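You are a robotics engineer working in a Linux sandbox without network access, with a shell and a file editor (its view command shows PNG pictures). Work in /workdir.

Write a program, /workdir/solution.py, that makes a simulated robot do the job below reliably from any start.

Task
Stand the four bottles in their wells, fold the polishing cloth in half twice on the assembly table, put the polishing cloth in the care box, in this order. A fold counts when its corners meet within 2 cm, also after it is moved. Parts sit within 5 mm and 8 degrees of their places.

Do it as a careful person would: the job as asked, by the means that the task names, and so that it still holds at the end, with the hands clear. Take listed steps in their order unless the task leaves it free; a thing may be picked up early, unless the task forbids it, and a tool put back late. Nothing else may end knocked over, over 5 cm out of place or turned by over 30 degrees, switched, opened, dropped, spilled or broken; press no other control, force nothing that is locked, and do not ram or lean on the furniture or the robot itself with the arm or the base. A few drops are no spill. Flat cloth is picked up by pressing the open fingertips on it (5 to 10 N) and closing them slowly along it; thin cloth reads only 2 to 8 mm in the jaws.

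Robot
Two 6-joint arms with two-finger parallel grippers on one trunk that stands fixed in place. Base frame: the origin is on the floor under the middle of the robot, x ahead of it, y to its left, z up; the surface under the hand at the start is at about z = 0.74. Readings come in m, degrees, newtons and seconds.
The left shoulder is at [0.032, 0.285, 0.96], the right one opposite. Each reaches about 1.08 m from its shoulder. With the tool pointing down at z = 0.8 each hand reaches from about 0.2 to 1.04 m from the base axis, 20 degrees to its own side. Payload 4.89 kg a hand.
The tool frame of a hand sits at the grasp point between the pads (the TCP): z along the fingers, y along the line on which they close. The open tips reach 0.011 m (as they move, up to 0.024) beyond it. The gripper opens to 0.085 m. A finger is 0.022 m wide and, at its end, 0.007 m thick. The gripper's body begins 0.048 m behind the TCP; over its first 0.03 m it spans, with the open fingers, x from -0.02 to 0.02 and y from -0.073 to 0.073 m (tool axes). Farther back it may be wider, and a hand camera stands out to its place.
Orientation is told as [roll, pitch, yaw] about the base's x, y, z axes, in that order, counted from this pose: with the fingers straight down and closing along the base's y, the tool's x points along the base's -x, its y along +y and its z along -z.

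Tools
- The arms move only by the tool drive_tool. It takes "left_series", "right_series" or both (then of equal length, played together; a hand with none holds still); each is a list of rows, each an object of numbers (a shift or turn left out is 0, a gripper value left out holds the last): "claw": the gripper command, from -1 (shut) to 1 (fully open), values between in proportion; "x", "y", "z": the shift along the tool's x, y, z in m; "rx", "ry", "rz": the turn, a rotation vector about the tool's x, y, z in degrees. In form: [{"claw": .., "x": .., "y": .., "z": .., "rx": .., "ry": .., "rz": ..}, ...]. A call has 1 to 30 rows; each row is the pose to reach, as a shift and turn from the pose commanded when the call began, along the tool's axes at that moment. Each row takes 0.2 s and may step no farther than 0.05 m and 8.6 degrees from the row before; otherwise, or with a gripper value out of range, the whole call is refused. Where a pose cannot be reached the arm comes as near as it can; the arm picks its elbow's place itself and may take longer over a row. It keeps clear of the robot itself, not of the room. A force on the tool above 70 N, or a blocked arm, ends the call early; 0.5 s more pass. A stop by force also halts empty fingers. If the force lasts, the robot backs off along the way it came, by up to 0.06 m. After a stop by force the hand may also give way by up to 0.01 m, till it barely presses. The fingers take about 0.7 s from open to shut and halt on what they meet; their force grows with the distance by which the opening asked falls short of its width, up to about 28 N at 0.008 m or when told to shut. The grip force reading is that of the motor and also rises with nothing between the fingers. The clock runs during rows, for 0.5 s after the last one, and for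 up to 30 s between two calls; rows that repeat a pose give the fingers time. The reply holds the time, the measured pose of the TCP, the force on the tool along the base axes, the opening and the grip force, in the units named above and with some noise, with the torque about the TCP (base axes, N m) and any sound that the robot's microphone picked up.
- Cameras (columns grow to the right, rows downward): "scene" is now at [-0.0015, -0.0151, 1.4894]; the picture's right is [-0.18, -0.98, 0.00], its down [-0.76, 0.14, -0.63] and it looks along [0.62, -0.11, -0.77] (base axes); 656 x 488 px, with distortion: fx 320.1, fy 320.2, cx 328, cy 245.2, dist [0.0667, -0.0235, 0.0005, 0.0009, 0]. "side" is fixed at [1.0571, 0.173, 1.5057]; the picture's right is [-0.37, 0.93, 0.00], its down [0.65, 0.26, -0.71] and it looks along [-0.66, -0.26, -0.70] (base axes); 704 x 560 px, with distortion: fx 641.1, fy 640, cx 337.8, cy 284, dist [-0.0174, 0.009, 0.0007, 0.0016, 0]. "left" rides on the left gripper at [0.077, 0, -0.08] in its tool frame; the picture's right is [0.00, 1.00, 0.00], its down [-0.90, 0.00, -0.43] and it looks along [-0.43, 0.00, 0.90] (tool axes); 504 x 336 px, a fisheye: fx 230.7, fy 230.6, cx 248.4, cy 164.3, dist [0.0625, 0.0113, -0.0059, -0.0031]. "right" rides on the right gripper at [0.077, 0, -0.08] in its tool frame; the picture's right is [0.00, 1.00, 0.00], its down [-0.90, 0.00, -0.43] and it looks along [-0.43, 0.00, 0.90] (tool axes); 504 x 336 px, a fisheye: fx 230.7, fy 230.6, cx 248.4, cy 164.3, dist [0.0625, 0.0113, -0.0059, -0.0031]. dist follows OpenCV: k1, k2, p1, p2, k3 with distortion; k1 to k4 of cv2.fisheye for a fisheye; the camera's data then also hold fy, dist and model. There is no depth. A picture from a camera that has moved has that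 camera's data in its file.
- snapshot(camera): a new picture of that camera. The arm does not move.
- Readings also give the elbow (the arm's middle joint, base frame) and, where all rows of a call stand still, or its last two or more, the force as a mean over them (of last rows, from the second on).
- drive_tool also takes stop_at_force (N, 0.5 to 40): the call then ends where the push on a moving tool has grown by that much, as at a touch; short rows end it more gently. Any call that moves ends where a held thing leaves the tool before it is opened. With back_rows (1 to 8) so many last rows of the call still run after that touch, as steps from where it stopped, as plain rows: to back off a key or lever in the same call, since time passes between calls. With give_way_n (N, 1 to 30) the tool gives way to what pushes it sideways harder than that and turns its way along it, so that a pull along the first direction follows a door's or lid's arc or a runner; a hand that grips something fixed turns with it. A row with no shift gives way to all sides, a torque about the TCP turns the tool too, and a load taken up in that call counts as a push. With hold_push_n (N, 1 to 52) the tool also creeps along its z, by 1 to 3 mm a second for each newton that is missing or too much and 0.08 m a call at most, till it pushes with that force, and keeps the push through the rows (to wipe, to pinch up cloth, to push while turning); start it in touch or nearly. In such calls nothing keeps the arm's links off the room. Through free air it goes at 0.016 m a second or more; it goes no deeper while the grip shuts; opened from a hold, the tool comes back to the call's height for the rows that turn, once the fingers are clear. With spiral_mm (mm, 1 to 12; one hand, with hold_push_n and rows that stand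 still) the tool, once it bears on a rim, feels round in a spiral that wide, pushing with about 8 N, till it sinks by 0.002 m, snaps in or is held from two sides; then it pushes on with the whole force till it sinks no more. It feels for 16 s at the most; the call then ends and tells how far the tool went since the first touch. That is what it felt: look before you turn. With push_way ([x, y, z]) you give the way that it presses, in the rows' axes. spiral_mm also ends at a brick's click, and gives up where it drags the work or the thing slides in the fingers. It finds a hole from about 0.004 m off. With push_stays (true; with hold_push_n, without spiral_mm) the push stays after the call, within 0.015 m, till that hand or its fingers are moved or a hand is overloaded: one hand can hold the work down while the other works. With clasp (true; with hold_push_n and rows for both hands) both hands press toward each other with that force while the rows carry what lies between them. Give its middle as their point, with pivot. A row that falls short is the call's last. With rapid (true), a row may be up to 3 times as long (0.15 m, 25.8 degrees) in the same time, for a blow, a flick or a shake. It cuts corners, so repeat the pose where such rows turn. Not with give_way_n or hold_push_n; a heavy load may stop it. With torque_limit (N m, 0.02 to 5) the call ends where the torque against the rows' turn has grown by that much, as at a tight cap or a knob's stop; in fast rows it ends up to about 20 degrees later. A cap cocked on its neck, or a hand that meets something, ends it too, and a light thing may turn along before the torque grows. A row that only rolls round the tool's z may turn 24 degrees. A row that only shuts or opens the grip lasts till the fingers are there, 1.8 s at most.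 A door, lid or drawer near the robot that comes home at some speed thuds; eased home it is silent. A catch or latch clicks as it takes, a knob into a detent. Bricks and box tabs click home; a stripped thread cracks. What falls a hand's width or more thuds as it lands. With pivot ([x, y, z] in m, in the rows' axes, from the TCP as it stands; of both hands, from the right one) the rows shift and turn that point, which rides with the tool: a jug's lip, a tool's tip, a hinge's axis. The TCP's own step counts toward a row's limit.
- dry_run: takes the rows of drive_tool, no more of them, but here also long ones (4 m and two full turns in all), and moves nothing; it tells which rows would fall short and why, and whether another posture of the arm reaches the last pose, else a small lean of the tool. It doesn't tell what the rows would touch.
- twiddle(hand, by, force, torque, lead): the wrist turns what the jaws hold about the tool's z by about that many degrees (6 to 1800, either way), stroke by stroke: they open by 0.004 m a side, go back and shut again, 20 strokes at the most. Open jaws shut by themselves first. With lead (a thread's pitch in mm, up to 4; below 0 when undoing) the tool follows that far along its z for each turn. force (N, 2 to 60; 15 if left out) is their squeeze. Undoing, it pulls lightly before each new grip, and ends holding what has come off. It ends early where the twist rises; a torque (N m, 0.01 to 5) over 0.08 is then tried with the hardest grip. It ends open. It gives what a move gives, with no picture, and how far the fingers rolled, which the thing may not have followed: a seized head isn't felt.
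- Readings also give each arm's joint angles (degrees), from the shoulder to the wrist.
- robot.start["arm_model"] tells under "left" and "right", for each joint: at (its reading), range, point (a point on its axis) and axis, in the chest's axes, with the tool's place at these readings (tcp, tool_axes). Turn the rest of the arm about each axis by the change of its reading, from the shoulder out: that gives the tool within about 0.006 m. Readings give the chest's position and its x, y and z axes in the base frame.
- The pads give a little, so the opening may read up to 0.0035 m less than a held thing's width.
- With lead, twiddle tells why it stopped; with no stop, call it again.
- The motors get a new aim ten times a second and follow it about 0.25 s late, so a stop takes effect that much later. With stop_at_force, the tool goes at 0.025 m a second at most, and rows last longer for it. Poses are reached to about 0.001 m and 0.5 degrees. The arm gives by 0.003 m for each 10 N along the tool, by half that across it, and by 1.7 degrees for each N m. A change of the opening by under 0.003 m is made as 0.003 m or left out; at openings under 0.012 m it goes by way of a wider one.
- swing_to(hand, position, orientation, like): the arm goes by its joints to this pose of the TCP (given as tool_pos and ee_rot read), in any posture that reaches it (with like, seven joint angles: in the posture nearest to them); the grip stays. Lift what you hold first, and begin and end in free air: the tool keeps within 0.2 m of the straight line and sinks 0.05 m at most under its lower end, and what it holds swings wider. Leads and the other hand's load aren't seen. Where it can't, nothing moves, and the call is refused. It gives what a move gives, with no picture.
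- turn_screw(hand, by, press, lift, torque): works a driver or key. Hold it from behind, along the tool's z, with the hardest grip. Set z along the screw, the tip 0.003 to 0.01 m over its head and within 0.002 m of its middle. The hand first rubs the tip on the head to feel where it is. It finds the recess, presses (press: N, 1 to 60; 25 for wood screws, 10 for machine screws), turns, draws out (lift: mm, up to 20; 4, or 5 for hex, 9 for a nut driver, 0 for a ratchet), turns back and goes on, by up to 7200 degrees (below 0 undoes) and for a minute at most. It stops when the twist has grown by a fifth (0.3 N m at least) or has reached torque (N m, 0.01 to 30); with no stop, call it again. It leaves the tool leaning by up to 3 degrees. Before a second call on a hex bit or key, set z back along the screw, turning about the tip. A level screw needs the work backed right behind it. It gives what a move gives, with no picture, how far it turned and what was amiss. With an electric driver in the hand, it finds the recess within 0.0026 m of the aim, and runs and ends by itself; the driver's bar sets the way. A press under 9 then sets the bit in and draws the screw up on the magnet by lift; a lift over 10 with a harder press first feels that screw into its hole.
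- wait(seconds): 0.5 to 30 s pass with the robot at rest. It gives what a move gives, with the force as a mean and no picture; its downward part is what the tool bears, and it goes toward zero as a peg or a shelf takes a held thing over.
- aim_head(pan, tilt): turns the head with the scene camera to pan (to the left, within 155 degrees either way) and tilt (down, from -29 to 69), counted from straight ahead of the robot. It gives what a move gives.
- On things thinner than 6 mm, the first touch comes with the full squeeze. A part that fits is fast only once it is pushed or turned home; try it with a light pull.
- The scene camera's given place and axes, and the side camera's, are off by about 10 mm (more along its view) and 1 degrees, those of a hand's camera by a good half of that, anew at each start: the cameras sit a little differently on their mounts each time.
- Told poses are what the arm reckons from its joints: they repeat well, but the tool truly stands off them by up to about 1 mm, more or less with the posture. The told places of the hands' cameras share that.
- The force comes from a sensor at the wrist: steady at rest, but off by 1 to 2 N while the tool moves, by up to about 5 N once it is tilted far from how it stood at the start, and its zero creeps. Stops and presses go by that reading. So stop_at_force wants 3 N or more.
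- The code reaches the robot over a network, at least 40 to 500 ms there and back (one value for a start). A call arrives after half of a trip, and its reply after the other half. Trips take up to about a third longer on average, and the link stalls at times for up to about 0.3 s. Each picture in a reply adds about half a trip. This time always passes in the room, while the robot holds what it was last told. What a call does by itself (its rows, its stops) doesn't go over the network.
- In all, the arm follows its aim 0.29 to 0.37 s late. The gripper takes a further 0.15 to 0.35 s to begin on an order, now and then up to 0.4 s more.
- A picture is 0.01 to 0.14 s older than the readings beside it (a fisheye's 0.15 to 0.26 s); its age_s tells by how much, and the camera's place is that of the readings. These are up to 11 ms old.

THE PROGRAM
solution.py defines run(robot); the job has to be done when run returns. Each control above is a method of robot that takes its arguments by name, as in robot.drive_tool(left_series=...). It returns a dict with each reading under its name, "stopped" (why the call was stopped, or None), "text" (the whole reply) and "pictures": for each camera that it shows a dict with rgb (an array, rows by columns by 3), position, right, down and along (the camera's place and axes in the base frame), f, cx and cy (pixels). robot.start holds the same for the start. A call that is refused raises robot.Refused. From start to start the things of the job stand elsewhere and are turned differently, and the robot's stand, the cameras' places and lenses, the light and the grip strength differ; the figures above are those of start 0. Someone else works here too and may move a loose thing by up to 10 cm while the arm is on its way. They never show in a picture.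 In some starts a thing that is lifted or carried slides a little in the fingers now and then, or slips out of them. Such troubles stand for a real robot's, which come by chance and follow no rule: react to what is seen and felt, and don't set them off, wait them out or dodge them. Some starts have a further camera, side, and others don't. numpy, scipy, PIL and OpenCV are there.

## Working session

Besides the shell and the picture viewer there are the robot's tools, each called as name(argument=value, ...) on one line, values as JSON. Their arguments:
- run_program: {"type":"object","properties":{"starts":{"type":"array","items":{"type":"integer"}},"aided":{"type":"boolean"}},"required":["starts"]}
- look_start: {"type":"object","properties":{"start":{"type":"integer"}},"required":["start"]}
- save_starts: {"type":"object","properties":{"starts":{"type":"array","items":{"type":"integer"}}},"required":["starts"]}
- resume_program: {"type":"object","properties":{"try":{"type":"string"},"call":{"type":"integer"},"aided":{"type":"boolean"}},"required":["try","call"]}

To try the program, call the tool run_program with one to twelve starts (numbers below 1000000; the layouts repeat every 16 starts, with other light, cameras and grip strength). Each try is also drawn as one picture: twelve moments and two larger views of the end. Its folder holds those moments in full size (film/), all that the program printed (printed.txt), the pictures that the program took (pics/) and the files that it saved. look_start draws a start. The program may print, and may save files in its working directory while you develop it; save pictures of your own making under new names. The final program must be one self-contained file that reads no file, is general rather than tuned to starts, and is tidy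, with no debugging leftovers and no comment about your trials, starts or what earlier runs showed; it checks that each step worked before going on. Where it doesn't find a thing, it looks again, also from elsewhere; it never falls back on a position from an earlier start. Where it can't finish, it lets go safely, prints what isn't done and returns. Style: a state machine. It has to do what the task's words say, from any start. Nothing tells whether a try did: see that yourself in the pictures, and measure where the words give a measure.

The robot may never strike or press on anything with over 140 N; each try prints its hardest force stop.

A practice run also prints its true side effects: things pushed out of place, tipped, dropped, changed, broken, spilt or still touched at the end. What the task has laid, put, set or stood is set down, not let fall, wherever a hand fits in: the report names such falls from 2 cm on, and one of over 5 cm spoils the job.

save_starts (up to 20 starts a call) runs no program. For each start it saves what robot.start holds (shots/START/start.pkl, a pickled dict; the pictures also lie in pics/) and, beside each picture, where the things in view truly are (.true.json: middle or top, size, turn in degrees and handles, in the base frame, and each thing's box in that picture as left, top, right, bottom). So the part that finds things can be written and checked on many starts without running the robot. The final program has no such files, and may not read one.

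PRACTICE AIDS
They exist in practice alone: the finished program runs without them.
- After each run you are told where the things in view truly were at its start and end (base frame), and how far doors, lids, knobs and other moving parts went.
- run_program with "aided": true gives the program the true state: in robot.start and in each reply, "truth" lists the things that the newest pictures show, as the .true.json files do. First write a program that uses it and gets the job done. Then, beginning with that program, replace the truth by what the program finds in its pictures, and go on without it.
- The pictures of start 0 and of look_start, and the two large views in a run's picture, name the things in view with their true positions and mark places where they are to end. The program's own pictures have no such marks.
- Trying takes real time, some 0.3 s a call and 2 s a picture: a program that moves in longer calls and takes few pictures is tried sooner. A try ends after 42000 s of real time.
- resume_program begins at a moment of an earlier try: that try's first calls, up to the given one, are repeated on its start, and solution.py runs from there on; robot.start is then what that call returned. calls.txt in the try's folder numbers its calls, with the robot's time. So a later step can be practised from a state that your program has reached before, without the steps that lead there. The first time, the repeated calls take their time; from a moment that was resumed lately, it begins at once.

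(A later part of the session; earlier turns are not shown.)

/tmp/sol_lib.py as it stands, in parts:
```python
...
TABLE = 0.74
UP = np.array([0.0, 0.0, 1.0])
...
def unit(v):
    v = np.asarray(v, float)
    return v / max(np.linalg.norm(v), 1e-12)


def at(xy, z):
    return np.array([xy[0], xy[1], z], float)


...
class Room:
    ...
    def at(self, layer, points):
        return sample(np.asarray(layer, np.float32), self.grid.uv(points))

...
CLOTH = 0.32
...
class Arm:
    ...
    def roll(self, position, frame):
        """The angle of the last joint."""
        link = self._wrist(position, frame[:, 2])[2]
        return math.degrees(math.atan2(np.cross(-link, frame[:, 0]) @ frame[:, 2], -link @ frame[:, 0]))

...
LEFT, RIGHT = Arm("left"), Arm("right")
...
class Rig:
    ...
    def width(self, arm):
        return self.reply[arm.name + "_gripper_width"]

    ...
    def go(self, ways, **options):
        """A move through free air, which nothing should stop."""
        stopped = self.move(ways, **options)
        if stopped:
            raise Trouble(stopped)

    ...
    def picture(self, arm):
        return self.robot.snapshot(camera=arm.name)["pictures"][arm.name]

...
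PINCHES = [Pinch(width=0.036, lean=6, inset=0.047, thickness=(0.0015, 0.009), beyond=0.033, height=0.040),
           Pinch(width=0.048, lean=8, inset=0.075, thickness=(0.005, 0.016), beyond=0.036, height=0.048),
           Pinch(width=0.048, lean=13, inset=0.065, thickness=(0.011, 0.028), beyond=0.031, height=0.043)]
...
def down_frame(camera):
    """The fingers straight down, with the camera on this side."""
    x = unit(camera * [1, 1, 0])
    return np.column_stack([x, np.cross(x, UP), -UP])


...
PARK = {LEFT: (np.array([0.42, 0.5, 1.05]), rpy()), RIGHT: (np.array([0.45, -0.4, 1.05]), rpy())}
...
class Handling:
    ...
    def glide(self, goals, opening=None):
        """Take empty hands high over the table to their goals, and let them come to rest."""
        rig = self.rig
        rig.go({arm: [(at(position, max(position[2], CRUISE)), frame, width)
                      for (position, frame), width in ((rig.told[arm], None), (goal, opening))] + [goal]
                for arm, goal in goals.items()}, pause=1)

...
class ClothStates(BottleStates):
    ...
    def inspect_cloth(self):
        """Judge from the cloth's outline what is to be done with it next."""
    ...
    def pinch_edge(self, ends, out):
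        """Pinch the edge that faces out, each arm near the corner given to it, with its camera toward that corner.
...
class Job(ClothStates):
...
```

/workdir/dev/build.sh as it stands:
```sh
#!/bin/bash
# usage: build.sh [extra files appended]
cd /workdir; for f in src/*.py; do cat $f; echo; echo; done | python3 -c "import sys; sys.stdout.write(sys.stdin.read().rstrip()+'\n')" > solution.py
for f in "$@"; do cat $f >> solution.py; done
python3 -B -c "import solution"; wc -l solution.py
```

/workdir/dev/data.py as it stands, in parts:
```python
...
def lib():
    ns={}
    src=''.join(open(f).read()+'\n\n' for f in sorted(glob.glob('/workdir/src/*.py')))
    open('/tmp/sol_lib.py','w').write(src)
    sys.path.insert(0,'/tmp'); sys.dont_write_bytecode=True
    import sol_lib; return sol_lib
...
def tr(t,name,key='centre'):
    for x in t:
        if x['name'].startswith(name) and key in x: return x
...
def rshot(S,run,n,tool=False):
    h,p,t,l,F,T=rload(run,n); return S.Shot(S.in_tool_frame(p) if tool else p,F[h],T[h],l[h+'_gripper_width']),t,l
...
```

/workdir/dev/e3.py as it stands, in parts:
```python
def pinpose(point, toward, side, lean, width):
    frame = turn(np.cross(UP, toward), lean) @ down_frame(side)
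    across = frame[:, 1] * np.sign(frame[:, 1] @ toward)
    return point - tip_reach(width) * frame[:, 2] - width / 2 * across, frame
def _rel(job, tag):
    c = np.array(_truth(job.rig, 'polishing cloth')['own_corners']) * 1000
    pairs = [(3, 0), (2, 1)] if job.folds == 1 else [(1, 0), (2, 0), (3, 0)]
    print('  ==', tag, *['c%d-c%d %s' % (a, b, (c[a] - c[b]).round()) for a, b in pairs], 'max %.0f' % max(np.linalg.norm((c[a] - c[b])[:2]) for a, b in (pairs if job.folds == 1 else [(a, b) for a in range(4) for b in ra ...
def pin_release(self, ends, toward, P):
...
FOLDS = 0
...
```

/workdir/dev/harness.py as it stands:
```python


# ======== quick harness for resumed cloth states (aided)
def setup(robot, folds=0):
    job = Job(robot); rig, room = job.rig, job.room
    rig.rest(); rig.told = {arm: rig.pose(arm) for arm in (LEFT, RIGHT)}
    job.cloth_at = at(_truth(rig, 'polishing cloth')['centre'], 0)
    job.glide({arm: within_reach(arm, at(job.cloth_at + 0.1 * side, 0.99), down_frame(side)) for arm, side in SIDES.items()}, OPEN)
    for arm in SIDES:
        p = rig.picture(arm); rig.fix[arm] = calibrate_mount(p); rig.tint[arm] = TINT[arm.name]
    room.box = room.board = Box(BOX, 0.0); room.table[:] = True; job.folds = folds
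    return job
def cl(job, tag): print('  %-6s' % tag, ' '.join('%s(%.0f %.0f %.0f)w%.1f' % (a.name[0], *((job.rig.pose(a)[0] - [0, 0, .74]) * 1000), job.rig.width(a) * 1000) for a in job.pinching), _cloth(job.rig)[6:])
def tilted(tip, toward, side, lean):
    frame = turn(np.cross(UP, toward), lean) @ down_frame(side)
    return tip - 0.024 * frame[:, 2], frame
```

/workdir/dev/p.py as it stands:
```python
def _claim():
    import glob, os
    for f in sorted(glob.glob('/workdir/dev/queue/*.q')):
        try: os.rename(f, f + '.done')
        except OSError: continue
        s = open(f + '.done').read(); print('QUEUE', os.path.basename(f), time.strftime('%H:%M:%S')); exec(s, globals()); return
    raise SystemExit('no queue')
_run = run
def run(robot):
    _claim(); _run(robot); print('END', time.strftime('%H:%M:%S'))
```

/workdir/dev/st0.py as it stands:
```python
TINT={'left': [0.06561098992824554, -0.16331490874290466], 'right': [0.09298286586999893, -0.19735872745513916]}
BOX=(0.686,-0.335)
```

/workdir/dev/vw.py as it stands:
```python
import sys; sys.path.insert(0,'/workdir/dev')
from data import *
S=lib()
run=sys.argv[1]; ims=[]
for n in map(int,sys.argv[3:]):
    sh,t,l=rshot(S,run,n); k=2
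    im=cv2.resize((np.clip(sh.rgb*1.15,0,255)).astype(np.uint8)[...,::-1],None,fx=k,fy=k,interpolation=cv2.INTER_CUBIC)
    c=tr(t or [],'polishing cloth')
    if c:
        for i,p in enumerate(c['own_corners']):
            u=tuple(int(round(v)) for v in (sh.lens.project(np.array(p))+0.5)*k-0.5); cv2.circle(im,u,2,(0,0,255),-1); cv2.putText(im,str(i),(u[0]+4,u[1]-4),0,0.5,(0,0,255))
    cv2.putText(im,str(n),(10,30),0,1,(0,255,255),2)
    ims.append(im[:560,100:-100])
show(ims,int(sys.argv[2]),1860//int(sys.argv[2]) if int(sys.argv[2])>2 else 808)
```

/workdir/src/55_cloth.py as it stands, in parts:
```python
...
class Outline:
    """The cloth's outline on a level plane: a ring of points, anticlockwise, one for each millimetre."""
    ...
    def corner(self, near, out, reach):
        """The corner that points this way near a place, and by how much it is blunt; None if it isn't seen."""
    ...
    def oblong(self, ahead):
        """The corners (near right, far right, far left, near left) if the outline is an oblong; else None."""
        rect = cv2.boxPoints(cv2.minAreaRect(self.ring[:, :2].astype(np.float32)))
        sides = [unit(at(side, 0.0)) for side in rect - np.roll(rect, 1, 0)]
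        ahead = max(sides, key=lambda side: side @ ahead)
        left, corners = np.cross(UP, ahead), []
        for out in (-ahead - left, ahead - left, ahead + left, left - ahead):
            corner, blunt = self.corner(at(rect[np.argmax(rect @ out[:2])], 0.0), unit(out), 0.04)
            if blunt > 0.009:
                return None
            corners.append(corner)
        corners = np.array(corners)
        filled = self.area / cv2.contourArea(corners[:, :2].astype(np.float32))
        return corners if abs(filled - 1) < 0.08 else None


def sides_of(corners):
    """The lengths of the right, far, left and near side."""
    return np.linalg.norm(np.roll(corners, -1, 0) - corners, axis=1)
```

resume_program(try="015_start0", call=92, aided=true)

```text
start 0: the program ran to its end; ended at 179 s after 22 calls; force stops 0; side effects: none; picture: runs/021_start0/film.png
truly, at the start (base frame, m): sealer bottle middle [0.554, -0.173, 0.806], turned 78.0 degrees; cleaner bottle middle [0.687, -0.127, 0.814], turned -17.0 degrees; polish bottle middle [0.613, -0.171, 0.799], turned -77.0 degrees; filler bottle middle [0.471, -0.179, 0.793], turned 16.0 degrees; polishing cloth middle [0.538, 0.115, 0.765], its own corners [[0.608, 0.18, 0.744], [0.549, 0.093, 0.742], [0.456, 0.205, 0.744], [0.628, 0.05, 0.751]], 20% lying open; assembly table top [0.76, -0.14, 0.74], turned -90.0 degrees; care box top [0.534, -0.335, 0.756], turned -90.0 degrees; care box middle [0.57, -0.335, 0.774], turned -90.0 degrees; care kit board middle [0.57, -0.28, 0.746], turned -90.0 degrees
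truly, at the end (base frame, m): sealer bottle middle [0.687, -0.253, 0.81], turned 118.0 degrees; cleaner bottle middle [0.687, -0.312, 0.818], turned -6.0 degrees; polish bottle middle [0.687, -0.371, 0.803], turned -87.0 degrees; filler bottle middle [0.687, -0.421, 0.797], turned 26.0 degrees; polishing cloth middle [0.513, 0.091, 0.748], its own corners [[0.444, -0.067, 0.743], [0.449, 0.252, 0.743], [0.443, 0.237, 0.777], [0.49, -0.072, 0.752]], 45% lying open; assembly table top [0.76, -0.14, 0.74], turned -90.0 degrees; care box top [0.534, -0.335, 0.756], turned -90.0 degrees; care kit board middle [0.57, -0.28, 0.746], turned -90.0 degrees; care box middle [0.57, -0.335, 0.774], turned -90.0 degrees; blue tile middle [0.475, 0.23, 0.444], turned -177.0 degrees; blue tile middle [0.475, 0.15, 0.444], turned -93.0 degrees; setting grid middle [0.58, -0.04, 0.436], turned -90.0 degrees
QUEUE e3c.q 11:11:25
  start   (448 -60 3) (443 263 3) (756 272 3) (756 -44 3) open 0.99 top 0.748
  pinch  l(754 253 29)w4.4 r(754 -21 29)w4.4 (462 -68 3) (444 252 3) (751 272 6) (752 -40 1) open 0.98 top 0.756
  apex   l(613 241 140)w2.9 r(616 -29 140)w3.6 (454 -68 3) (449 252 3) (610 260 118) (614 -48 112) open 0.58 top 0.865
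  lowers [array([450., 255.]), array([456., -69.])]
  down   l(489 224 58)w2.9 r(494 -50 60)w3.6 (450 -69 3) (451 252 3) (486 244 36) (492 -69 32) open 0.44 top 0.786
  down   l(481 223 37)w2.9 r(485 -51 36)w3.6 (448 -69 3) (451 252 3) (477 243 16) (481 -70 9) open 0.44 top 0.767
    F [ 2.8 -0.4 13.6]    F [0.1 1.9 8.5]
  open   l(459 224 34)w43.1 r(465 -52 35)w43.1 (443 -67 3) (449 253 3) (472 239 36) (480 -66 13) open 0.44 top 0.776
  up      (444 -67 3) (449 252 3) (453 238 40) (489 -72 12) open 0.45 top 0.780
  == fold c3-c0 [45. -5.  9.] c2-c1 [  4. -14.  37.] max 45
END 11:14:48
```

```bash
cd /workdir && tail -3 runs/019_start0/calls.txt | cut -c1-150; cat >> dev/e3.py <<'EOF'
UPARC2 = [(0.06, 0.04, 8), (0.25, 0.095, 8), (0.5, 0.118, 8)]
F2 = dict(beyond=0.045, up=UPARC2, down=[[(0.78, 0.102, 8), (0.88, 0.078, 8), (0.96, 0.045, 8)]], pin=0.019, lean=10, open=0.068, steps=9)
EOF
echo "FOLDS=1; PAR=[F1, F2]" > dev/queue/e4a.q
echo "FOLDS=1; PAR=[F1, dict(F2, pinch=dict(inset=0.055))]" > dev/queue/e4b.q
dev/build.sh dev/hooks.py dev/harness.py dev/st0.py dev/e3.py dev/p.py
```

```text
112 178.7 s drive_tool
113 179.0 s snapshot
114 179.2 s snapshot
2114 solution.py
```

resume_program(try="019_start0", call=112, aided=true)

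```text
start 0: the program ran to its end; ended at 209 s after 20 calls; force stops 0; side effects: none; picture: runs/022_start0/film.png
truly, at the start (base frame, m): sealer bottle middle [0.554, -0.173, 0.806], turned 78.0 degrees; cleaner bottle middle [0.687, -0.127, 0.814], turned -17.0 degrees; polish bottle middle [0.613, -0.171, 0.799], turned -77.0 degrees; filler bottle middle [0.471, -0.179, 0.793], turned 16.0 degrees; polishing cloth middle [0.538, 0.115, 0.765], its own corners [[0.608, 0.18, 0.744], [0.549, 0.093, 0.742], [0.456, 0.205, 0.744], [0.628, 0.05, 0.751]], 20% lying open; assembly table top [0.76, -0.14, 0.74], turned -90.0 degrees; care box top [0.534, -0.335, 0.756], turned -90.0 degrees; care box middle [0.57, -0.335, 0.774], turned -90.0 degrees; care kit board middle [0.57, -0.28, 0.746], turned -90.0 degrees
truly, at the end (base frame, m): sealer bottle middle [0.687, -0.253, 0.81], turned 118.0 degrees; cleaner bottle middle [0.687, -0.312, 0.818], turned -6.0 degrees; polish bottle middle [0.687, -0.371, 0.803], turned -87.0 degrees; filler bottle middle [0.687, -0.421, 0.797], turned 26.0 degrees; polishing cloth middle [0.526, 0.031, 0.753], its own corners [[0.447, -0.043, 0.743], [0.449, -0.04, 0.767], [0.454, -0.053, 0.753], [0.451, -0.042, 0.749]], 27% lying open; assembly table top [0.76, -0.14, 0.74], turned -90.0 degrees; care box top [0.534, -0.335, 0.756], turned -90.0 degrees; care kit board middle [0.57, -0.28, 0.746], turned -90.0 degrees; care box middle [0.57, -0.335, 0.774], turned -90.0 degrees; setting grid middle [0.58, -0.04, 0.436], turned -90.0 degrees; tile kit board middle [0.58, -0.04, 0.429], turned -90.0 degrees
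QUEUE e4a.q 11:19:08
  start   (449 -56 3) (448 261 3) (448 254 9) (453 -55 15) open 0.51 top 0.761
  pinch  l(524 246 27)w12.3 (448 -43 3) (466 277 3) (466 256 44) (453 -42 14) open 0.49 top 0.784
  apex   l(525 117 143)w11.6 (448 -43 3) (480 156 114) (463 121 152) (453 -42 14) open 0.30 top 0.892
  lowers [array([451., -45.])]
  down   l(525 8 70)w11.6 (448 -43 3) (470 43 52) (461 -1 82) (453 -42 14) open 0.24 top 0.822
  down   l(524 -1 45)w11.6 (449 -43 3) (465 24 44) (464 -22 59) (453 -42 13) open 0.24 top 0.799
    F [ 0.8 -0.3  1.4]
  open   l(525 -29 41)w68.4 (447 -43 3) (449 -40 27) (454 -53 13) (451 -42 9) open 0.28 top 0.773
  up      (447 -43 3) (449 -40 27) (454 -53 13) (451 -42 9) open 0.27 top 0.773
  == fold c1-c0 [ 2.  3. 24.] c2-c0 [  7. -10.  10.] c3-c0 [4. 1. 6.] max 14
END 11:23:00
```

resume_program(try="019_start0", call=112, aided=true)

```text
start 0: the program ran to its end; ended at 210 s after 20 calls; force stops 0; side effects: none; picture: runs/023_start0/film.png
truly, at the start (base frame, m): sealer bottle middle [0.554, -0.173, 0.806], turned 78.0 degrees; cleaner bottle middle [0.687, -0.127, 0.814], turned -17.0 degrees; polish bottle middle [0.613, -0.171, 0.799], turned -77.0 degrees; filler bottle middle [0.471, -0.179, 0.793], turned 16.0 degrees; polishing cloth middle [0.538, 0.115, 0.765], its own corners [[0.608, 0.18, 0.744], [0.549, 0.093, 0.742], [0.456, 0.205, 0.744], [0.628, 0.05, 0.751]], 20% lying open; assembly table top [0.76, -0.14, 0.74], turned -90.0 degrees; care box top [0.534, -0.335, 0.756], turned -90.0 degrees; care box middle [0.57, -0.335, 0.774], turned -90.0 degrees; care kit board middle [0.57, -0.28, 0.746], turned -90.0 degrees
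truly, at the end (base frame, m): sealer bottle middle [0.687, -0.253, 0.81], turned 118.0 degrees; cleaner bottle middle [0.687, -0.312, 0.818], turned -6.0 degrees; polish bottle middle [0.687, -0.371, 0.803], turned -87.0 degrees; filler bottle middle [0.687, -0.421, 0.797], turned 26.0 degrees; polishing cloth middle [0.524, 0.033, 0.753], its own corners [[0.445, -0.041, 0.743], [0.443, -0.035, 0.769], [0.444, -0.048, 0.754], [0.448, -0.041, 0.749]], 27% lying open; assembly table top [0.76, -0.14, 0.74], turned -90.0 degrees; care box top [0.534, -0.335, 0.756], turned -90.0 degrees; care kit board middle [0.57, -0.28, 0.746], turned -90.0 degrees; care box middle [0.57, -0.335, 0.774], turned -90.0 degrees; setting grid middle [0.58, -0.04, 0.436], turned -90.0 degrees
QUEUE e4b.q 11:24:03
  start   (449 -56 3) (448 261 3) (448 254 9) (453 -55 15) open 0.51 top 0.761
  pinch  l(505 245 27)w12.3 (445 -41 3) (465 270 3) (456 252 37) (450 -40 14) open 0.49 top 0.777
  apex   l(506 116 143)w11.6 (445 -41 3) (472 145 117) (458 126 153) (450 -40 14) open 0.30 top 0.893
  lowers [array([447., -43.])]
  down   l(502 9 70)w11.6 (445 -41 3) (462 35 42) (453 16 81) (450 -41 14) open 0.25 top 0.821
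  down   l(502 0 45)w11.6 (445 -41 3) (458 24 26) (454 -1 59) (450 -41 13) open 0.25 top 0.799
    F [0.3 0.7 1. ]
  open   l(502 -28 42)w68.4 (445 -41 3) (443 -35 29) (444 -48 14) (448 -41 9) open 0.27 top 0.781
  up      (445 -41 3) (443 -35 29) (444 -48 14) (448 -41 9) open 0.27 top 0.781
  == fold c1-c0 [-2.  6. 26.] c2-c0 [-1. -7. 11.] c3-c0 [3. 0. 6.] max 13
END 11:27:29
```

```bash
cd /workdir && cat src/50_box.py; tail -2 runs/023_start0/calls.txt
```

```text
# ---------------------------------------------------------------- the care box and the room

BOARD_TOP, BOX_FLOOR, BLOCK_TOP, BOX_RIM = TABLE + 0.012, TABLE + 0.016, TABLE + 0.043, TABLE + 0.057
# Each well's place along the block, from the block's middle, and its radius.
WELLS = {"filler": (-0.0857, 0.0154), "polish": (-0.0358, 0.0184),
         "cleaner": (0.0221, 0.0264), "sealer": (0.0821, 0.0219)}


class Box:
    """The care box. Its origin is the middle of the well block; x runs from the open floor toward the block."""

    def __init__(self, origin, yaw):
        self.origin, self.yaw, self.axes = at(origin, 0.0), yaw, turn(UP, yaw)

    def point(self, x, y, z):
        return self.origin + self.axes @ np.array([x, y, z])

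    def local(self, points):
        return (points - self.origin) @ self.axes

    def well(self, kind, z=BOX_FLOOR):
        return self.point(0.0, WELLS[kind.name][0], z)

    @property
    def floor(self):
        return self.point(-0.152, 0.0, BOX_FLOOR)

    def outside(self, points):
        """Level distance from the box's outer walls; below zero inside."""
        q = self.local(points)
        return corner_distance(np.abs(q[..., 0] + 0.116) - 0.155, np.abs(q[..., 1]) - 0.115)

    def off_board(self, points):
        """Level distance from the board that carries the box; below zero over it."""
        q = self.local(points)
        return corner_distance(np.abs(q[..., 0] + 0.116) - 0.16, np.abs(q[..., 1] - 0.055) - 0.18)

    def distance(self, points):
        q, side, z = self.local(points), self.outside(points), points[..., 2]
        return np.minimum.reduce([
            corner_distance(np.abs(side + 0.0015) - 0.0015, z - BOX_RIM), corner_distance(side, z - BOX_FLOOR),
            corner_distance(np.abs(q[..., 0]) - 0.036, np.abs(q[..., 1]) - 0.112, z - BLOCK_TOP)])

    def holds(self, bottle):
        """Whether the bottle stands in its own well."""
        off = bottle.foot - self.well(bottle.kind)
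        return bottle.tilt < 8 and np.hypot(*off[:2]) < 0.006 and abs(off[2]) < 0.009


def find_box(shots, bottles=()):
    """Search the shots for the dark block, and for the cardboard floor on one side of it."""
    grid = Grid((0.65, -0.2), (0.42, 0.6), 0.004)
    slate, seen = level_map(shots, "slate", grid, BLOCK_TOP, bottles)
    card, _ = level_map(shots, "card", grid, BOX_FLOOR, bottles)
    dark = ((2 * slate - 1) * seen).astype(np.float32)
    offsets = Grid((0, 0), 0.14, grid.cell).points(0.0)
    floor = Grid((-0.152, 0), 0.09, 0.01).points(0.0)
    best, box = 0.45, None
    for yaw in range(-90, 90, 3):
        q = offsets @ turn(UP, yaw)
        edge = corner_distance(np.abs(q[..., 0]) - 0.036, np.abs(q[..., 1]) - 0.112)
        pattern = np.where(edge < 0, 1.0, np.where(edge < 0.016, -1.0, 0.0))
        for y, radius in WELLS.values():
            pattern[np.hypot(q[..., 0], np.abs(q[..., 1]) - abs(y)) < radius] = 0.0
        fit = cv2.filter2D(dark, -1, (pattern / np.abs(pattern).sum()).astype(np.float32),
                           borderType=cv2.BORDER_CONSTANT)
        _, value, _, uv = cv2.minMaxLoc(fit)
        for way in (yaw, wrap(yaw + 180)):
            guess = Box(grid.xy(uv), way)
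            total = value + 0.5 * (sample(card, grid.uv(guess.origin + floor @ guess.axes.T)).mean() - 0.7)
            if total > best:
                best, box = total, guess
    return box


def refine_box(shots, guess, kinds, bottles=(), spans=(5.0, 3.0, 2.0)):
    """Fit the rims of these empty wells. Gives the box and the share of the seen rims that it explains."""
    ring = np.array([heading(a) for a in range(0, 360, 8)])
    rims = np.vstack([ring * WELLS[k.name][1] + [0, WELLS[k.name][0], BLOCK_TOP] for k in kinds])
    outs = np.vstack([ring] * len(kinds))
    spread = np.array([0.01, 0.01, 0.002 if len(shots) > 1 else 0.0002, 3.0 if len(kinds) > 1 else 0.1])
    images = [np.where(shot.known * ~silhouette_mask(shot.lens, bottles) > 0,
                       shot.rgb @ np.float32([-0.6, 0.3, 1.0]), np.float32(np.nan)) for shot in shots]

    def placed(y, points):
        return guess.origin + y[:3] + points @ turn(UP, guess.yaw + y[3]).T

    x, share = np.zeros(4), 0.0
    for span in spans:
        marks, seen = [], 0
        for shot, image in zip(shots, images):
            uv = shot.lens.project(placed(x, rims))
            out = shot.lens.project(placed(x, rims + 1e-4 * outs)) - uv
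            out /= np.linalg.norm(out, axis=1)[:, None]
            offset, strength = find_edges(image, uv, out, span)
            seen += np.isfinite(sample(image, uv[:, None] + out[:, None] * [[-span - 1], [span + 1]], np.nan)).all(1).sum()
            good = strength > 0.3
            marks.append((shot.lens, rims[good], (uv + offset[:, None] * out)[good], out[good]))

        def misfit(y):
            return np.concatenate([((lens.project(placed(y, points)) - edge) * out).sum(1)
                                   for lens, points, edge, out in marks if len(points)] + [y / spread])

        fit = least_squares(misfit, x, loss="cauchy", f_scale=0.5, x_scale=spread, max_nfev=30)
        x, share = fit.x, (np.abs(fit.fun[:-4]) < 0.8).sum() / max(seen, 25)
    return Box(guess.origin + x[:3], guess.yaw + x[3]), share


def disc(radius, cell):
    size = 2 * int(round(radius / cell)) + 1
    return cv2.getStructuringElement(cv2.MORPH_ELLIPSE, (size, size))


def largest_part(mask):
    labels, count = ndimage.label(mask)
    return labels == 1 + np.argmax(np.bincount(labels.ravel())[1:]) if count else mask


class Room:
    """What is known of the table and the things on it."""

    def __init__(self):
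        self.grid = Grid((0.7, 0.0), (0.5, 0.85), 0.005)
        self.box, self.board, self.bottles = None, None, {}
        self.table = np.zeros(self.grid.shape, bool)
        self.clutter = np.zeros(self.grid.shape, np.float32)
        self.cloth = np.zeros(self.grid.shape, np.float32)

    def others(self, kind):
        return [bottle for bottle in self.bottles.values() if bottle.kind is not kind]

    def map_table(self, shots):
        """Where the table is, and where things lie on it that are no part of the job."""
        grid, bottles = self.grid, list(self.bottles.values())
        wood, seen = level_map(shots, "wood", grid, TABLE, bottles)
        bare = cv2.morphologyEx((cv2.blur(wood, (3, 3)) > 0.6).astype(np.uint8), cv2.MORPH_OPEN, disc(0.02, grid.cell))
        bare = largest_part((bare > 0) | (self.box.outside(grid.points(TABLE)) < 0))
        table = np.zeros(grid.shape, np.uint8)
        cv2.fillConvexPoly(table, cv2.convexHull(np.argwhere(bare)[:, ::-1].astype(np.int32)), 1)
        self.table |= table > 0
        familiar = sum(level_map(shots, name, grid, TABLE, bottles)[0] for name in ("brown", "green"))
        strange = self.table & seen & (familiar < 0.3) & (self.box.outside(grid.points(TABLE)) > 0.02)
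        strange = cv2.morphologyEx(strange.astype(np.uint8), cv2.MORPH_OPEN, disc(0.015, grid.cell))
        self.clutter = self._mound(strange > 0, 0.15, 2.5)

    def map_cloth(self, shots):
        green, seen = level_map(shots, "green", self.grid, TABLE + 0.005, list(self.bottles.values()))
        outline = cv2.morphologyEx(np.where(seen, green > 0.7, self.cloth > 0.015).astype(np.uint8),
                                   cv2.MORPH_OPEN, disc(0.005, self.grid.cell))
        self.cloth = self._mound(largest_part((outline > 0) & self.table), 0.085, 1.3)

    def cloth_middle(self):
        cells = np.argwhere(self.cloth > 0)
        return at(self.grid.xy(cells.mean(0)[::-1]), 0.0) if len(cells) * self.grid.cell ** 2 > 0.004 else None

    def _mound(self, outline, top, slope):
        inward = ndimage.distance_transform_edt(outline) * self.grid.cell
        return (np.minimum(0.012 + slope * inward, top) * outline).astype(np.float32)

    def support(self, points):
        """The height at which a place rests things; nan well off the table."""
        near = ndimage.maximum_filter(self.table, 5)
        z = np.where(self.board.off_board(points) < 0, BOARD_TOP, TABLE)
        z = np.where(self.box.outside(points) < 0, BOX_FLOOR, z)
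        reachable = np.linalg.norm((points - RIGHT.base)[..., :2], axis=-1) < 1.05
        return np.where((self.at(near, points) > 0.5) & reachable, z, np.nan)

    def can_rest(self, bottle):
        """Whether a bottle could be in this pose: neither afloat nor sunk into something."""
        lowest = bottle.place(bottle.kind.body)[:, 2].min()
        ceiling = BOX_RIM if self.box.outside(bottle.middle) < 0.03 else BOARD_TOP + self.at(self.cloth, bottle.middle)
        return TABLE - 0.012 < lowest < ceiling + 0.012 and self.box.distance(bottle.middle) > -0.002

    def at(self, layer, points):
        return sample(np.asarray(layer, np.float32), self.grid.uv(points))

    def over(self, layer, points):
        """How far the points are above a mound."""
        height = self.at(layer, points)
        return np.where(height > 0.004, 0.7 * (points[..., 2] - TABLE - height), 1.0)

    def distance(self, points, skip=None):
        """Signed distance from all that is hard, but for the table and the bottle of the kind skip."""
        parts = [corner_distance(self.board.off_board(points), points[..., 2] - BOARD_TOP),
                 self.box.distance(points), self.over(self.clutter, points)]
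        return np.minimum.reduce(parts + [bottle.distance(points) for bottle in self.others(skip)])
131 209.2 s drive_tool
132 209.4 s snapshot
```

```bash
cd /workdir && cat >> dev/e3.py <<'EOF'
def stow(self):
    rig, box, pinch = self.rig, self.room.box, PINCHES[2]; P = PAR[2]
    vars(pinch).update(P.get('pinch', {}))
    self.glide({LEFT: PARK[LEFT]})
    near_right, _, _, near_left = self.corners
    right = unit(near_right - near_left); ahead = np.cross(UP, right)
    _rel(self, 'before')
    assert self.pinch_edge({RIGHT: (near_right, right)}, -ahead)
    cl(self, 'pinch'); start = rig.told[RIGHT][0]; w = rig.width(RIGHT)
    rig.go({RIGHT: [(at(start + x * ahead, TABLE + z), down_frame(right)) for x, z in ((0.02, 0.09), (0.07, 0.16), (0.07, 0.3))]}); cl(self, 'hang')
    side, toward = -box.axes[:, 1], box.axes[:, 0]
    base = box.floor + (pinch.inset - CLOTH / 4) * box.axes[:, 1]
    path = [pinpose(base + x * toward + z * UP, toward, side, lean, w) for x, z, lean in P['path']]
    rig.go({RIGHT: path[:2]}); cl(self, 'over')
    rig.go({RIGHT: path[2:]}, step=0.025); cl(self, 'down')
    x, z, _ = P['path'][-1]
    rig.picture(RIGHT)
    pin_release(self, {RIGHT: (base + x * toward + z * UP, side)}, toward, P)
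    _rel(self, 'stow'); rig.picture(RIGHT)
    self.cloth_at = box.floor * [1, 1, 0]
Job.stow_cloth = stow
F3 = dict(path=[(0.07, 0.26, 0), (0.07, 0.14, 0), (0.055, 0.103, 0), (0.01, 0.065, 4), (-0.025, 0.037, 8), (-0.034, 0.020, 10)], lean=10, open=0.068, steps=9)
def run(robot):
    job = setup(robot, FOLDS); job.fold_is_true = lambda f: True
    for k in range(FOLDS, len(PAR)):
        job.inspect_cloth(); cl(job, 'start'); (job.first_fold, job.second_fold, job.stow_cloth)[k]()
EOF
echo "FOLDS=2; PAR=[F1, F2, F3]" > dev/queue/e5a.q
echo "FOLDS=2; PAR=[F1, F2, dict(F3, pinch=dict(inset=0.045))]" > dev/queue/e5b.q
dev/build.sh dev/hooks.py dev/harness.py dev/st0.py dev/e3.py dev/p.py
```

```text
2140 solution.py
```

resume_program(try="023_start0", call=131, aided=true)

```text
start 0: the program crashed; ended at 223 s after 8 calls; force stops 0; side effects: none; picture: runs/024_start0/film.png
truly, at the start (base frame, m): sealer bottle middle [0.554, -0.173, 0.806], turned 78.0 degrees; cleaner bottle middle [0.687, -0.127, 0.814], turned -17.0 degrees; polish bottle middle [0.613, -0.171, 0.799], turned -77.0 degrees; filler bottle middle [0.471, -0.179, 0.793], turned 16.0 degrees; polishing cloth middle [0.538, 0.115, 0.765], its own corners [[0.608, 0.18, 0.744], [0.549, 0.093, 0.742], [0.456, 0.205, 0.744], [0.628, 0.05, 0.751]], 20% lying open; assembly table top [0.76, -0.14, 0.74], turned -90.0 degrees; care box top [0.534, -0.335, 0.756], turned -90.0 degrees; care box middle [0.57, -0.335, 0.774], turned -90.0 degrees; care kit board middle [0.57, -0.28, 0.746], turned -90.0 degrees
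truly, at the end (base frame, m): sealer bottle middle [0.687, -0.253, 0.81], turned 118.0 degrees; cleaner bottle middle [0.687, -0.312, 0.818], turned -6.0 degrees; polish bottle middle [0.687, -0.371, 0.803], turned -87.0 degrees; filler bottle middle [0.687, -0.421, 0.797], turned 26.0 degrees; polishing cloth middle [0.524, 0.033, 0.753], its own corners [[0.445, -0.041, 0.743], [0.443, -0.035, 0.769], [0.444, -0.048, 0.754], [0.448, -0.041, 0.749]], 27% lying open; assembly table top [0.76, -0.14, 0.74], turned -90.0 degrees; care box top [0.534, -0.335, 0.756], turned -90.0 degrees; care kit board middle [0.57, -0.28, 0.746], turned -90.0 degrees; care box middle [0.57, -0.335, 0.774], turned -90.0 degrees
QUEUE e5a.q 11:32:24
  start   (445 -41 3) (443 -35 29) (444 -48 14) (448 -41 9) open 0.27 top 0.781
Traceback (most recent call last):
  File "solution.py", line 2140, in run
    _claim(); _run(robot); print('END', time.strftime('%H:%M:%S'))
              ~~~~^^^^^^^
  File "solution.py", line 2130, in run
    job.inspect_cloth(); cl(job, 'start'); (job.first_fold, job.second_fold, job.stow_cloth)[k]()
                                           ~~~~~~~~~~~~~~~~~~~~~~~~~~~~~~~~~~~~~~~~~~~~~~~~~~~~^^
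  File "solution.py", line 2109, in stow
    near_right, _, _, near_left = self.corners
    ^^^^^^^^^^^^^^^^^^^^^^^^^^^
TypeError: cannot unpack non-iterable NoneType object
```

resume_program(try="023_start0", call=131, aided=true)

```text
start 0: the program crashed; ended at 223 s after 8 calls; force stops 0; side effects: none; picture: runs/025_start0/film.png
truly, at the start (base frame, m): sealer bottle middle [0.554, -0.173, 0.806], turned 78.0 degrees; cleaner bottle middle [0.687, -0.127, 0.814], turned -17.0 degrees; polish bottle middle [0.613, -0.171, 0.799], turned -77.0 degrees; filler bottle middle [0.471, -0.179, 0.793], turned 16.0 degrees; polishing cloth middle [0.538, 0.115, 0.765], its own corners [[0.608, 0.18, 0.744], [0.549, 0.093, 0.742], [0.456, 0.205, 0.744], [0.628, 0.05, 0.751]], 20% lying open; assembly table top [0.76, -0.14, 0.74], turned -90.0 degrees; care box top [0.534, -0.335, 0.756], turned -90.0 degrees; care box middle [0.57, -0.335, 0.774], turned -90.0 degrees; care kit board middle [0.57, -0.28, 0.746], turned -90.0 degrees
truly, at the end (base frame, m): sealer bottle middle [0.687, -0.253, 0.81], turned 118.0 degrees; cleaner bottle middle [0.687, -0.312, 0.818], turned -6.0 degrees; polish bottle middle [0.687, -0.371, 0.803], turned -87.0 degrees; filler bottle middle [0.687, -0.421, 0.797], turned 26.0 degrees; polishing cloth middle [0.524, 0.033, 0.753], its own corners [[0.445, -0.041, 0.743], [0.443, -0.035, 0.769], [0.444, -0.048, 0.754], [0.448, -0.041, 0.749]], 27% lying open; assembly table top [0.76, -0.14, 0.74], turned -90.0 degrees; care box top [0.534, -0.335, 0.756], turned -90.0 degrees; care kit board middle [0.57, -0.28, 0.746], turned -90.0 degrees; care box middle [0.57, -0.335, 0.774], turned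 -90.0 degrees
QUEUE e5b.q 11:34:40
  start   (445 -41 3) (443 -35 29) (444 -48 14) (448 -41 9) open 0.27 top 0.781
Traceback (most recent call last):
  File "solution.py", line 2140, in run
    _claim(); _run(robot); print('END', time.strftime('%H:%M:%S'))
              ~~~~^^^^^^^
  File "solution.py", line 2130, in run
    job.inspect_cloth(); cl(job, 'start'); (job.first_fold, job.second_fold, job.stow_cloth)[k]()
                                           ~~~~~~~~~~~~~~~~~~~~~~~~~~~~~~~~~~~~~~~~~~~~~~~~~~~~^^
  File "solution.py", line 2109, in stow
    near_right, _, _, near_left = self.corners
    ^^^^^^^^^^^^^^^^^^^^^^^^^^^
TypeError: cannot unpack non-iterable NoneType object
```

```bash
cd /workdir && python3 dev/vw.py 024_start0 2 3 4 && cp view/m.png view/a.png && python3 dev/vw.py 023_start0 2 6 7 && python3 -c "
import cv2,numpy as np
a=cv2.imread('view/a.png');b=cv2.imread('view/m.png');cv2.imwrite('view/m.png',np.vstack([a,b]))"; cat dev/t_cloth3.py
```

```text
import sys,json,time; sys.path.insert(0,'/workdir/dev')
from data import *
S=lib(); F=fixes(S); ims=[]
for s in STARTS:
    room=S.Room(); sh=[shot(S,F,s,n) for n in('a_right','a_left')]
    room.box=room.board=S.find_box(sh); room.map_table(sh); room.map_cloth(sh)
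    im=np.dstack([room.table*120,room.table*120+(room.cloth>0)*100,room.table*120+(room.clutter>0)*130]).astype(np.uint8)
    im[room.board.off_board(room.grid.points(0.))<0,0]=250
    p=S.folding_place(room); u=room.grid.uv(p).astype(int); cv2.rectangle(im,tuple(map(int,u-32)),tuple(map(int,u+32)),(255,255,255),1)
    ims.append(im[::-1,::-1].copy())
show(ims,3,600)
```

View /workdir/view/m.png

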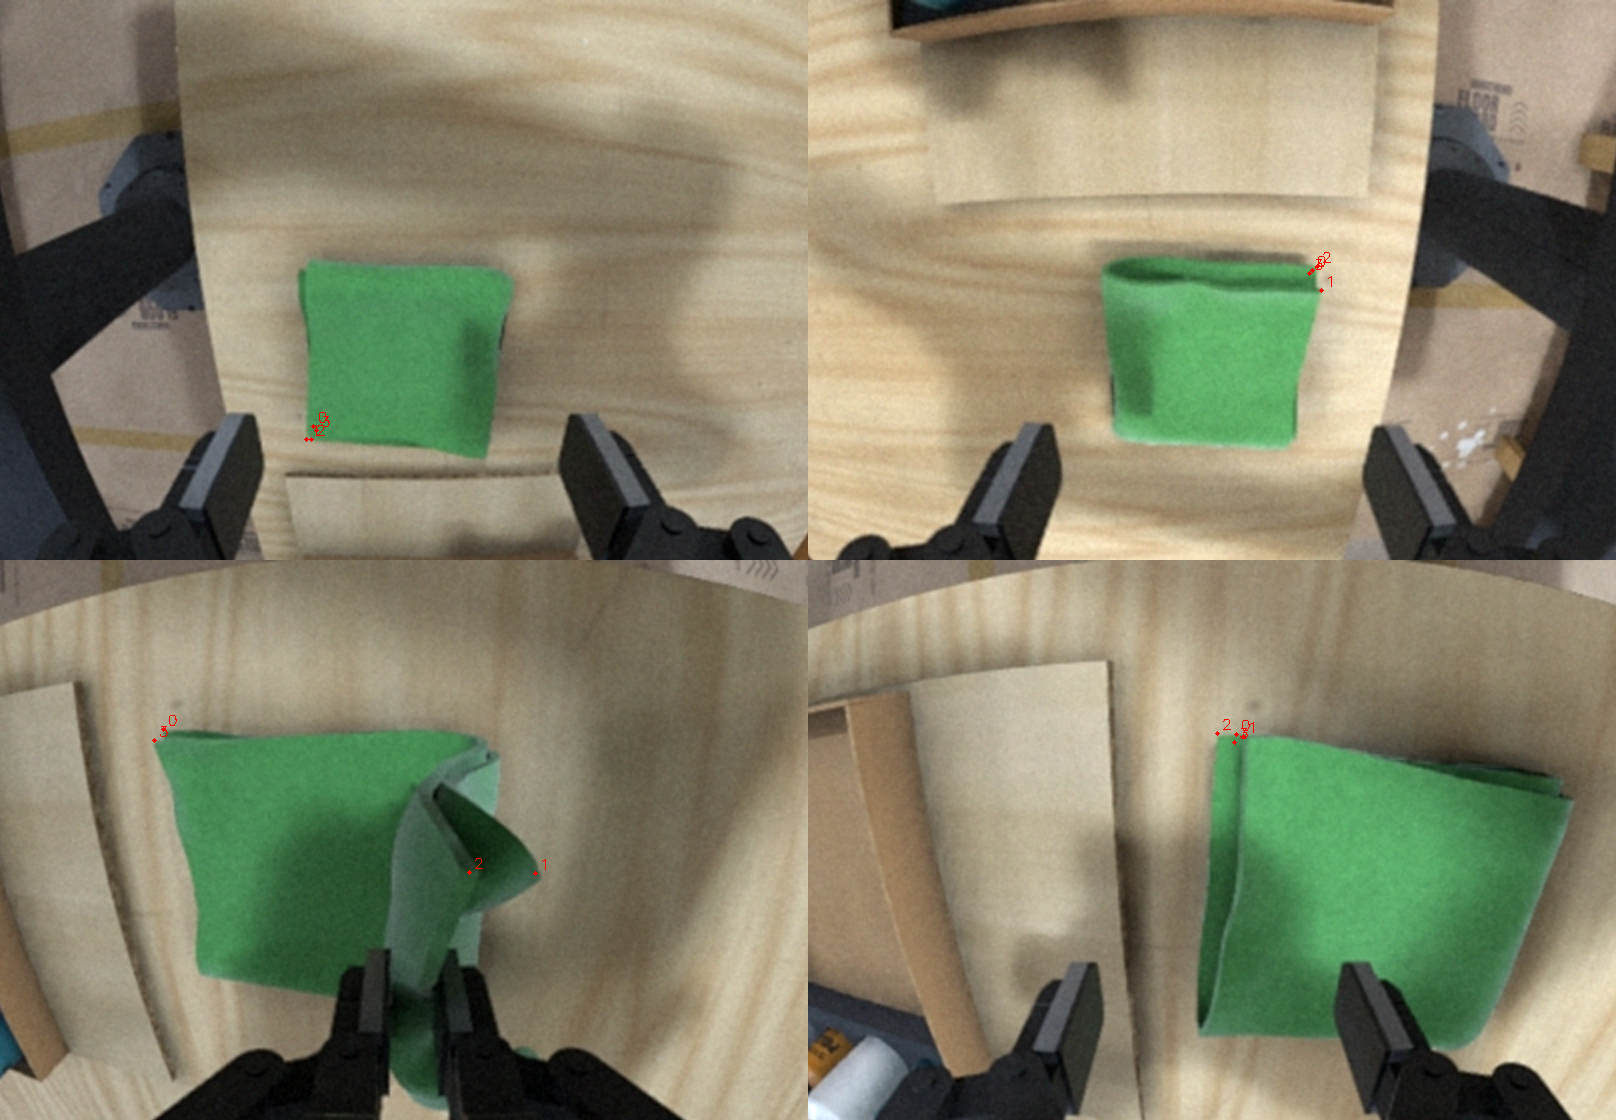

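```bash
cd /workdir && cat > dev/t_ob.py <<'EOF'
import sys; sys.path.insert(0,'/workdir/dev')
from data import *
S=lib()
for a in sys.argv[1:]:
    run,n=a.split(':'); n=int(n)
    (s1,t,l),(s2,_,_)=rshot(S,run,n),rshot(S,run,n+1)
    c=tr(t,'polishing cloth')
    o=S.Outline([s1,s2],0.744,S.at(c['centre'],0),0.36)
    rect=cv2.boxPoints(cv2.minAreaRect(o.ring[:,:2].astype(np.float32)))
    ahead=max([S.unit(S.at(x,0)) for x in rect-np.roll(rect,1,0)],key=lambda v:v[0]); left=np.cross(S.UP,ahead)
    r=[o.corner(S.at(rect[np.argmax(rect@out[:2])],0),S.unit(out),0.04) for out in(-ahead-left,ahead-left,ahead+left,left-ahead)]
    print(a,[(None if x is None else (x[:2]*1000).round().tolist(),round(b*1000,1)) for x,b in r],round(o.area,4),(S.sides_of(np.array([x for x,b in r]))*1000).round())
EOF
python3 dev/t_ob.py 024_start0:3 015_start0:42 015_start0:38 022_start0:3 015_start0:32
sed -i 's/if blunt > 0.009:/if blunt > 0.016:/' src/55_cloth.py; mv dev/queue/e5a.q.done dev/queue/e5a.q;  mv dev/queue/e5b.q.done dev/queue/e5b.q; dev/build.sh dev/hooks.py dev/harness.py dev/st0.py dev/e3.py dev/p.py
```

```text
024_start0:3 [([442.0, -43.0], np.float64(4.7)), ([606.0, -47.0], np.float64(5.7)), ([609.0, 108.0], np.float64(4.7)), ([447.0, 118.0], np.float64(9.2))] 0.0258 [165. 155. 162. 161.]
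015_start0:42 [([443.0, -36.0], np.float64(0.2)), ([605.0, -41.0], np.float64(4.7)), ([615.0, 108.0], np.float64(2.2)), ([452.0, 123.0], np.float64(4.3))] 0.0256 [162. 150. 164. 159.]
015_start0:38 [([443.0, -52.0], np.float64(3.5)), ([601.0, -51.0], np.float64(3.4)), ([620.0, 268.0], np.float64(3.5)), ([459.0, 266.0], np.float64(2.8))] 0.0499 [158. 320. 161. 319.]
022_start0:3 [([453.0, -53.0], np.float64(1.9)), ([607.0, -45.0], np.float64(3.6)), ([609.0, 272.0], np.float64(3.5)), ([449.0, 262.0], np.float64(4.2))] 0.0491 [154. 318. 161. 316.]
015_start0:32 [([451.0, -56.0], np.float64(1.9)), ([758.0, -43.0], np.float64(3.6)), ([759.0, 275.0], np.float64(3.6)), ([446.0, 263.0], np.float64(1.6))] 0.0977 [307. 318. 313. 319.]
2140 solution.py
```

resume_program(try="023_start0", call=131, aided=true)

```text
start 0: the program ran to its end; ended at 244 s after 20 calls; force stops 0; side effects: none; picture: runs/026_start0/film.png
truly, at the start (base frame, m): sealer bottle middle [0.554, -0.173, 0.806], turned 78.0 degrees; cleaner bottle middle [0.687, -0.127, 0.814], turned -17.0 degrees; polish bottle middle [0.613, -0.171, 0.799], turned -77.0 degrees; filler bottle middle [0.471, -0.179, 0.793], turned 16.0 degrees; polishing cloth middle [0.538, 0.115, 0.765], its own corners [[0.608, 0.18, 0.744], [0.549, 0.093, 0.742], [0.456, 0.205, 0.744], [0.628, 0.05, 0.751]], 20% lying open; assembly table top [0.76, -0.14, 0.74], turned -90.0 degrees; care box top [0.534, -0.335, 0.756], turned -90.0 degrees; care box middle [0.57, -0.335, 0.774], turned -90.0 degrees; care kit board middle [0.57, -0.28, 0.746], turned -90.0 degrees
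truly, at the end (base frame, m): sealer bottle middle [0.687, -0.253, 0.81], turned 118.0 degrees; cleaner bottle middle [0.687, -0.312, 0.818], turned -6.0 degrees; polish bottle middle [0.687, -0.371, 0.803], turned -87.0 degrees; filler bottle middle [0.687, -0.421, 0.797], turned 26.0 degrees; polishing cloth middle [0.527, -0.333, 0.773], its own corners [[0.482, -0.401, 0.759], [0.443, -0.397, 0.772], [0.449, -0.408, 0.763], [0.453, -0.4, 0.759]], 26% lying open; assembly table top [0.76, -0.14, 0.74], turned -90.0 degrees; care box top [0.534, -0.335, 0.756], turned -90.0 degrees; care kit board middle [0.57, -0.28, 0.746], turned -90.0 degrees; care box middle [0.57, -0.335, 0.774], turned -90.0 degrees; yellow tile middle [0.475, -0.31, 0.444], turned -178.0 degrees
QUEUE e5a.q 11:37:33
  start   (445 -41 3) (443 -35 29) (444 -48 14) (448 -41 9) open 0.27 top 0.781
  == before c1-c0 [-2.  6. 26.] c2-c0 [-1. -7. 11.] c3-c0 [3. 0. 6.] max 13
  pinch  r(465 19 31)w15.2 (445 -28 3) (457 -33 50) (434 -35 13) (441 -21 8) open 0.25 top 0.790
  hang   r(534 15 300)w10.1 (508 -32 268) (540 -37 323) (495 -25 282) (504 -18 282) open 0.12 top 1.063
  over   r(596 -350 179)w10.1 (571 -398 148) (604 -402 202) (559 -391 162) (567 -384 161) open 0.12 top 0.942
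  down   r(497 -350 62)w9.7 (481 -400 20) (507 -403 82) (456 -392 52) (464 -385 49) open 0.23 top 0.822
    F [ 1.8 -0.3  5. ]
  open   r(468 -350 59)w68.8 (482 -401 19) (443 -397 33) (450 -408 23) (454 -400 19) open 0.26 top 0.800
  up      (482 -401 19) (443 -397 32) (449 -408 23) (453 -400 19) open 0.26 top 0.798
  == stow c1-c0 [-39.   4.  13.] c2-c0 [-33.  -7.   4.] c3-c0 [-29.   1.   0.] max 39
END 11:43:40
```

resume_program(try="023_start0", call=131, aided=true)

```text
start 0: the program ran to its end; ended at 244 s after 20 calls; force stops 0; side effects: none; picture: runs/027_start0/film.png
truly, at the start (base frame, m): sealer bottle middle [0.554, -0.173, 0.806], turned 78.0 degrees; cleaner bottle middle [0.687, -0.127, 0.814], turned -17.0 degrees; polish bottle middle [0.613, -0.171, 0.799], turned -77.0 degrees; filler bottle middle [0.471, -0.179, 0.793], turned 16.0 degrees; polishing cloth middle [0.538, 0.115, 0.765], its own corners [[0.608, 0.18, 0.744], [0.549, 0.093, 0.742], [0.456, 0.205, 0.744], [0.628, 0.05, 0.751]], 20% lying open; assembly table top [0.76, -0.14, 0.74], turned -90.0 degrees; care box top [0.534, -0.335, 0.756], turned -90.0 degrees; care box middle [0.57, -0.335, 0.774], turned -90.0 degrees; care kit board middle [0.57, -0.28, 0.746], turned -90.0 degrees
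truly, at the end (base frame, m): sealer bottle middle [0.687, -0.253, 0.81], turned 118.0 degrees; cleaner bottle middle [0.687, -0.312, 0.818], turned -6.0 degrees; polish bottle middle [0.687, -0.371, 0.803], turned -87.0 degrees; filler bottle middle [0.687, -0.421, 0.797], turned 26.0 degrees; polishing cloth middle [0.535, -0.352, 0.774], its own corners [[0.443, -0.387, 0.765], [0.451, -0.402, 0.783], [0.455, -0.41, 0.763], [0.459, -0.394, 0.764]], 23% lying open; assembly table top [0.76, -0.14, 0.74], turned -90.0 degrees; care box top [0.534, -0.335, 0.756], turned -90.0 degrees; care box middle [0.57, -0.335, 0.774], turned -90.0 degrees; care kit board middle [0.57, -0.28, 0.746], turned -90.0 degrees; purple t-shirt middle [0.737, -0.708, 0.784], its own corners (two of the hem, then the upper outer ends) [[0.745, -0.802, 0.743], [0.719, -0.698, 0.742], [0.866, -0.789, 0.752], [0.678, -0.777, 0.741]], the middle of its top edge [0.769, -0.598, 0.745], 12% lying open; yellow tile middle [0.475, -0.31, 0.444], turned -178.0 degrees
QUEUE e5b.q 11:44:43
  start   (445 -41 3) (443 -35 29) (444 -48 14) (448 -41 9) open 0.27 top 0.781
  == before c1-c0 [-2.  6. 26.] c2-c0 [-1. -7. 11.] c3-c0 [3. 0. 6.] max 13
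  pinch  r(462 -0 31)w14.4 (455 -35 4) (459 -31 47) (446 -39 31) (452 -31 16) open 0.25 top 0.787
  hang   r(531 -3 300)w8.0 (518 -37 270) (536 -34 316) (520 -45 303) (520 -34 286) open 0.12 top 1.056
  over   r(596 -370 180)w8.0 (585 -405 150) (602 -401 196) (587 -412 183) (586 -402 166) open 0.12 top 0.936
  down   r(497 -370 63)w7.2 (459 -398 36) (507 -400 77) (487 -411 66) (484 -402 48) open 0.21 top 0.817
    F [1.4 0.7 4.9]
  open   r(470 -370 60)w69.2 (446 -387 27) (466 -396 67) (457 -408 33) (461 -393 28) open 0.22 top 0.809
  up      (443 -387 26) (451 -402 43) (455 -410 23) (459 -394 24) open 0.23 top 0.812
  == stow c1-c0 [  8. -15.  17.] c2-c0 [ 12. -23.  -3.] c3-c0 [16. -7. -2.] max 26
END 11:51:19
```

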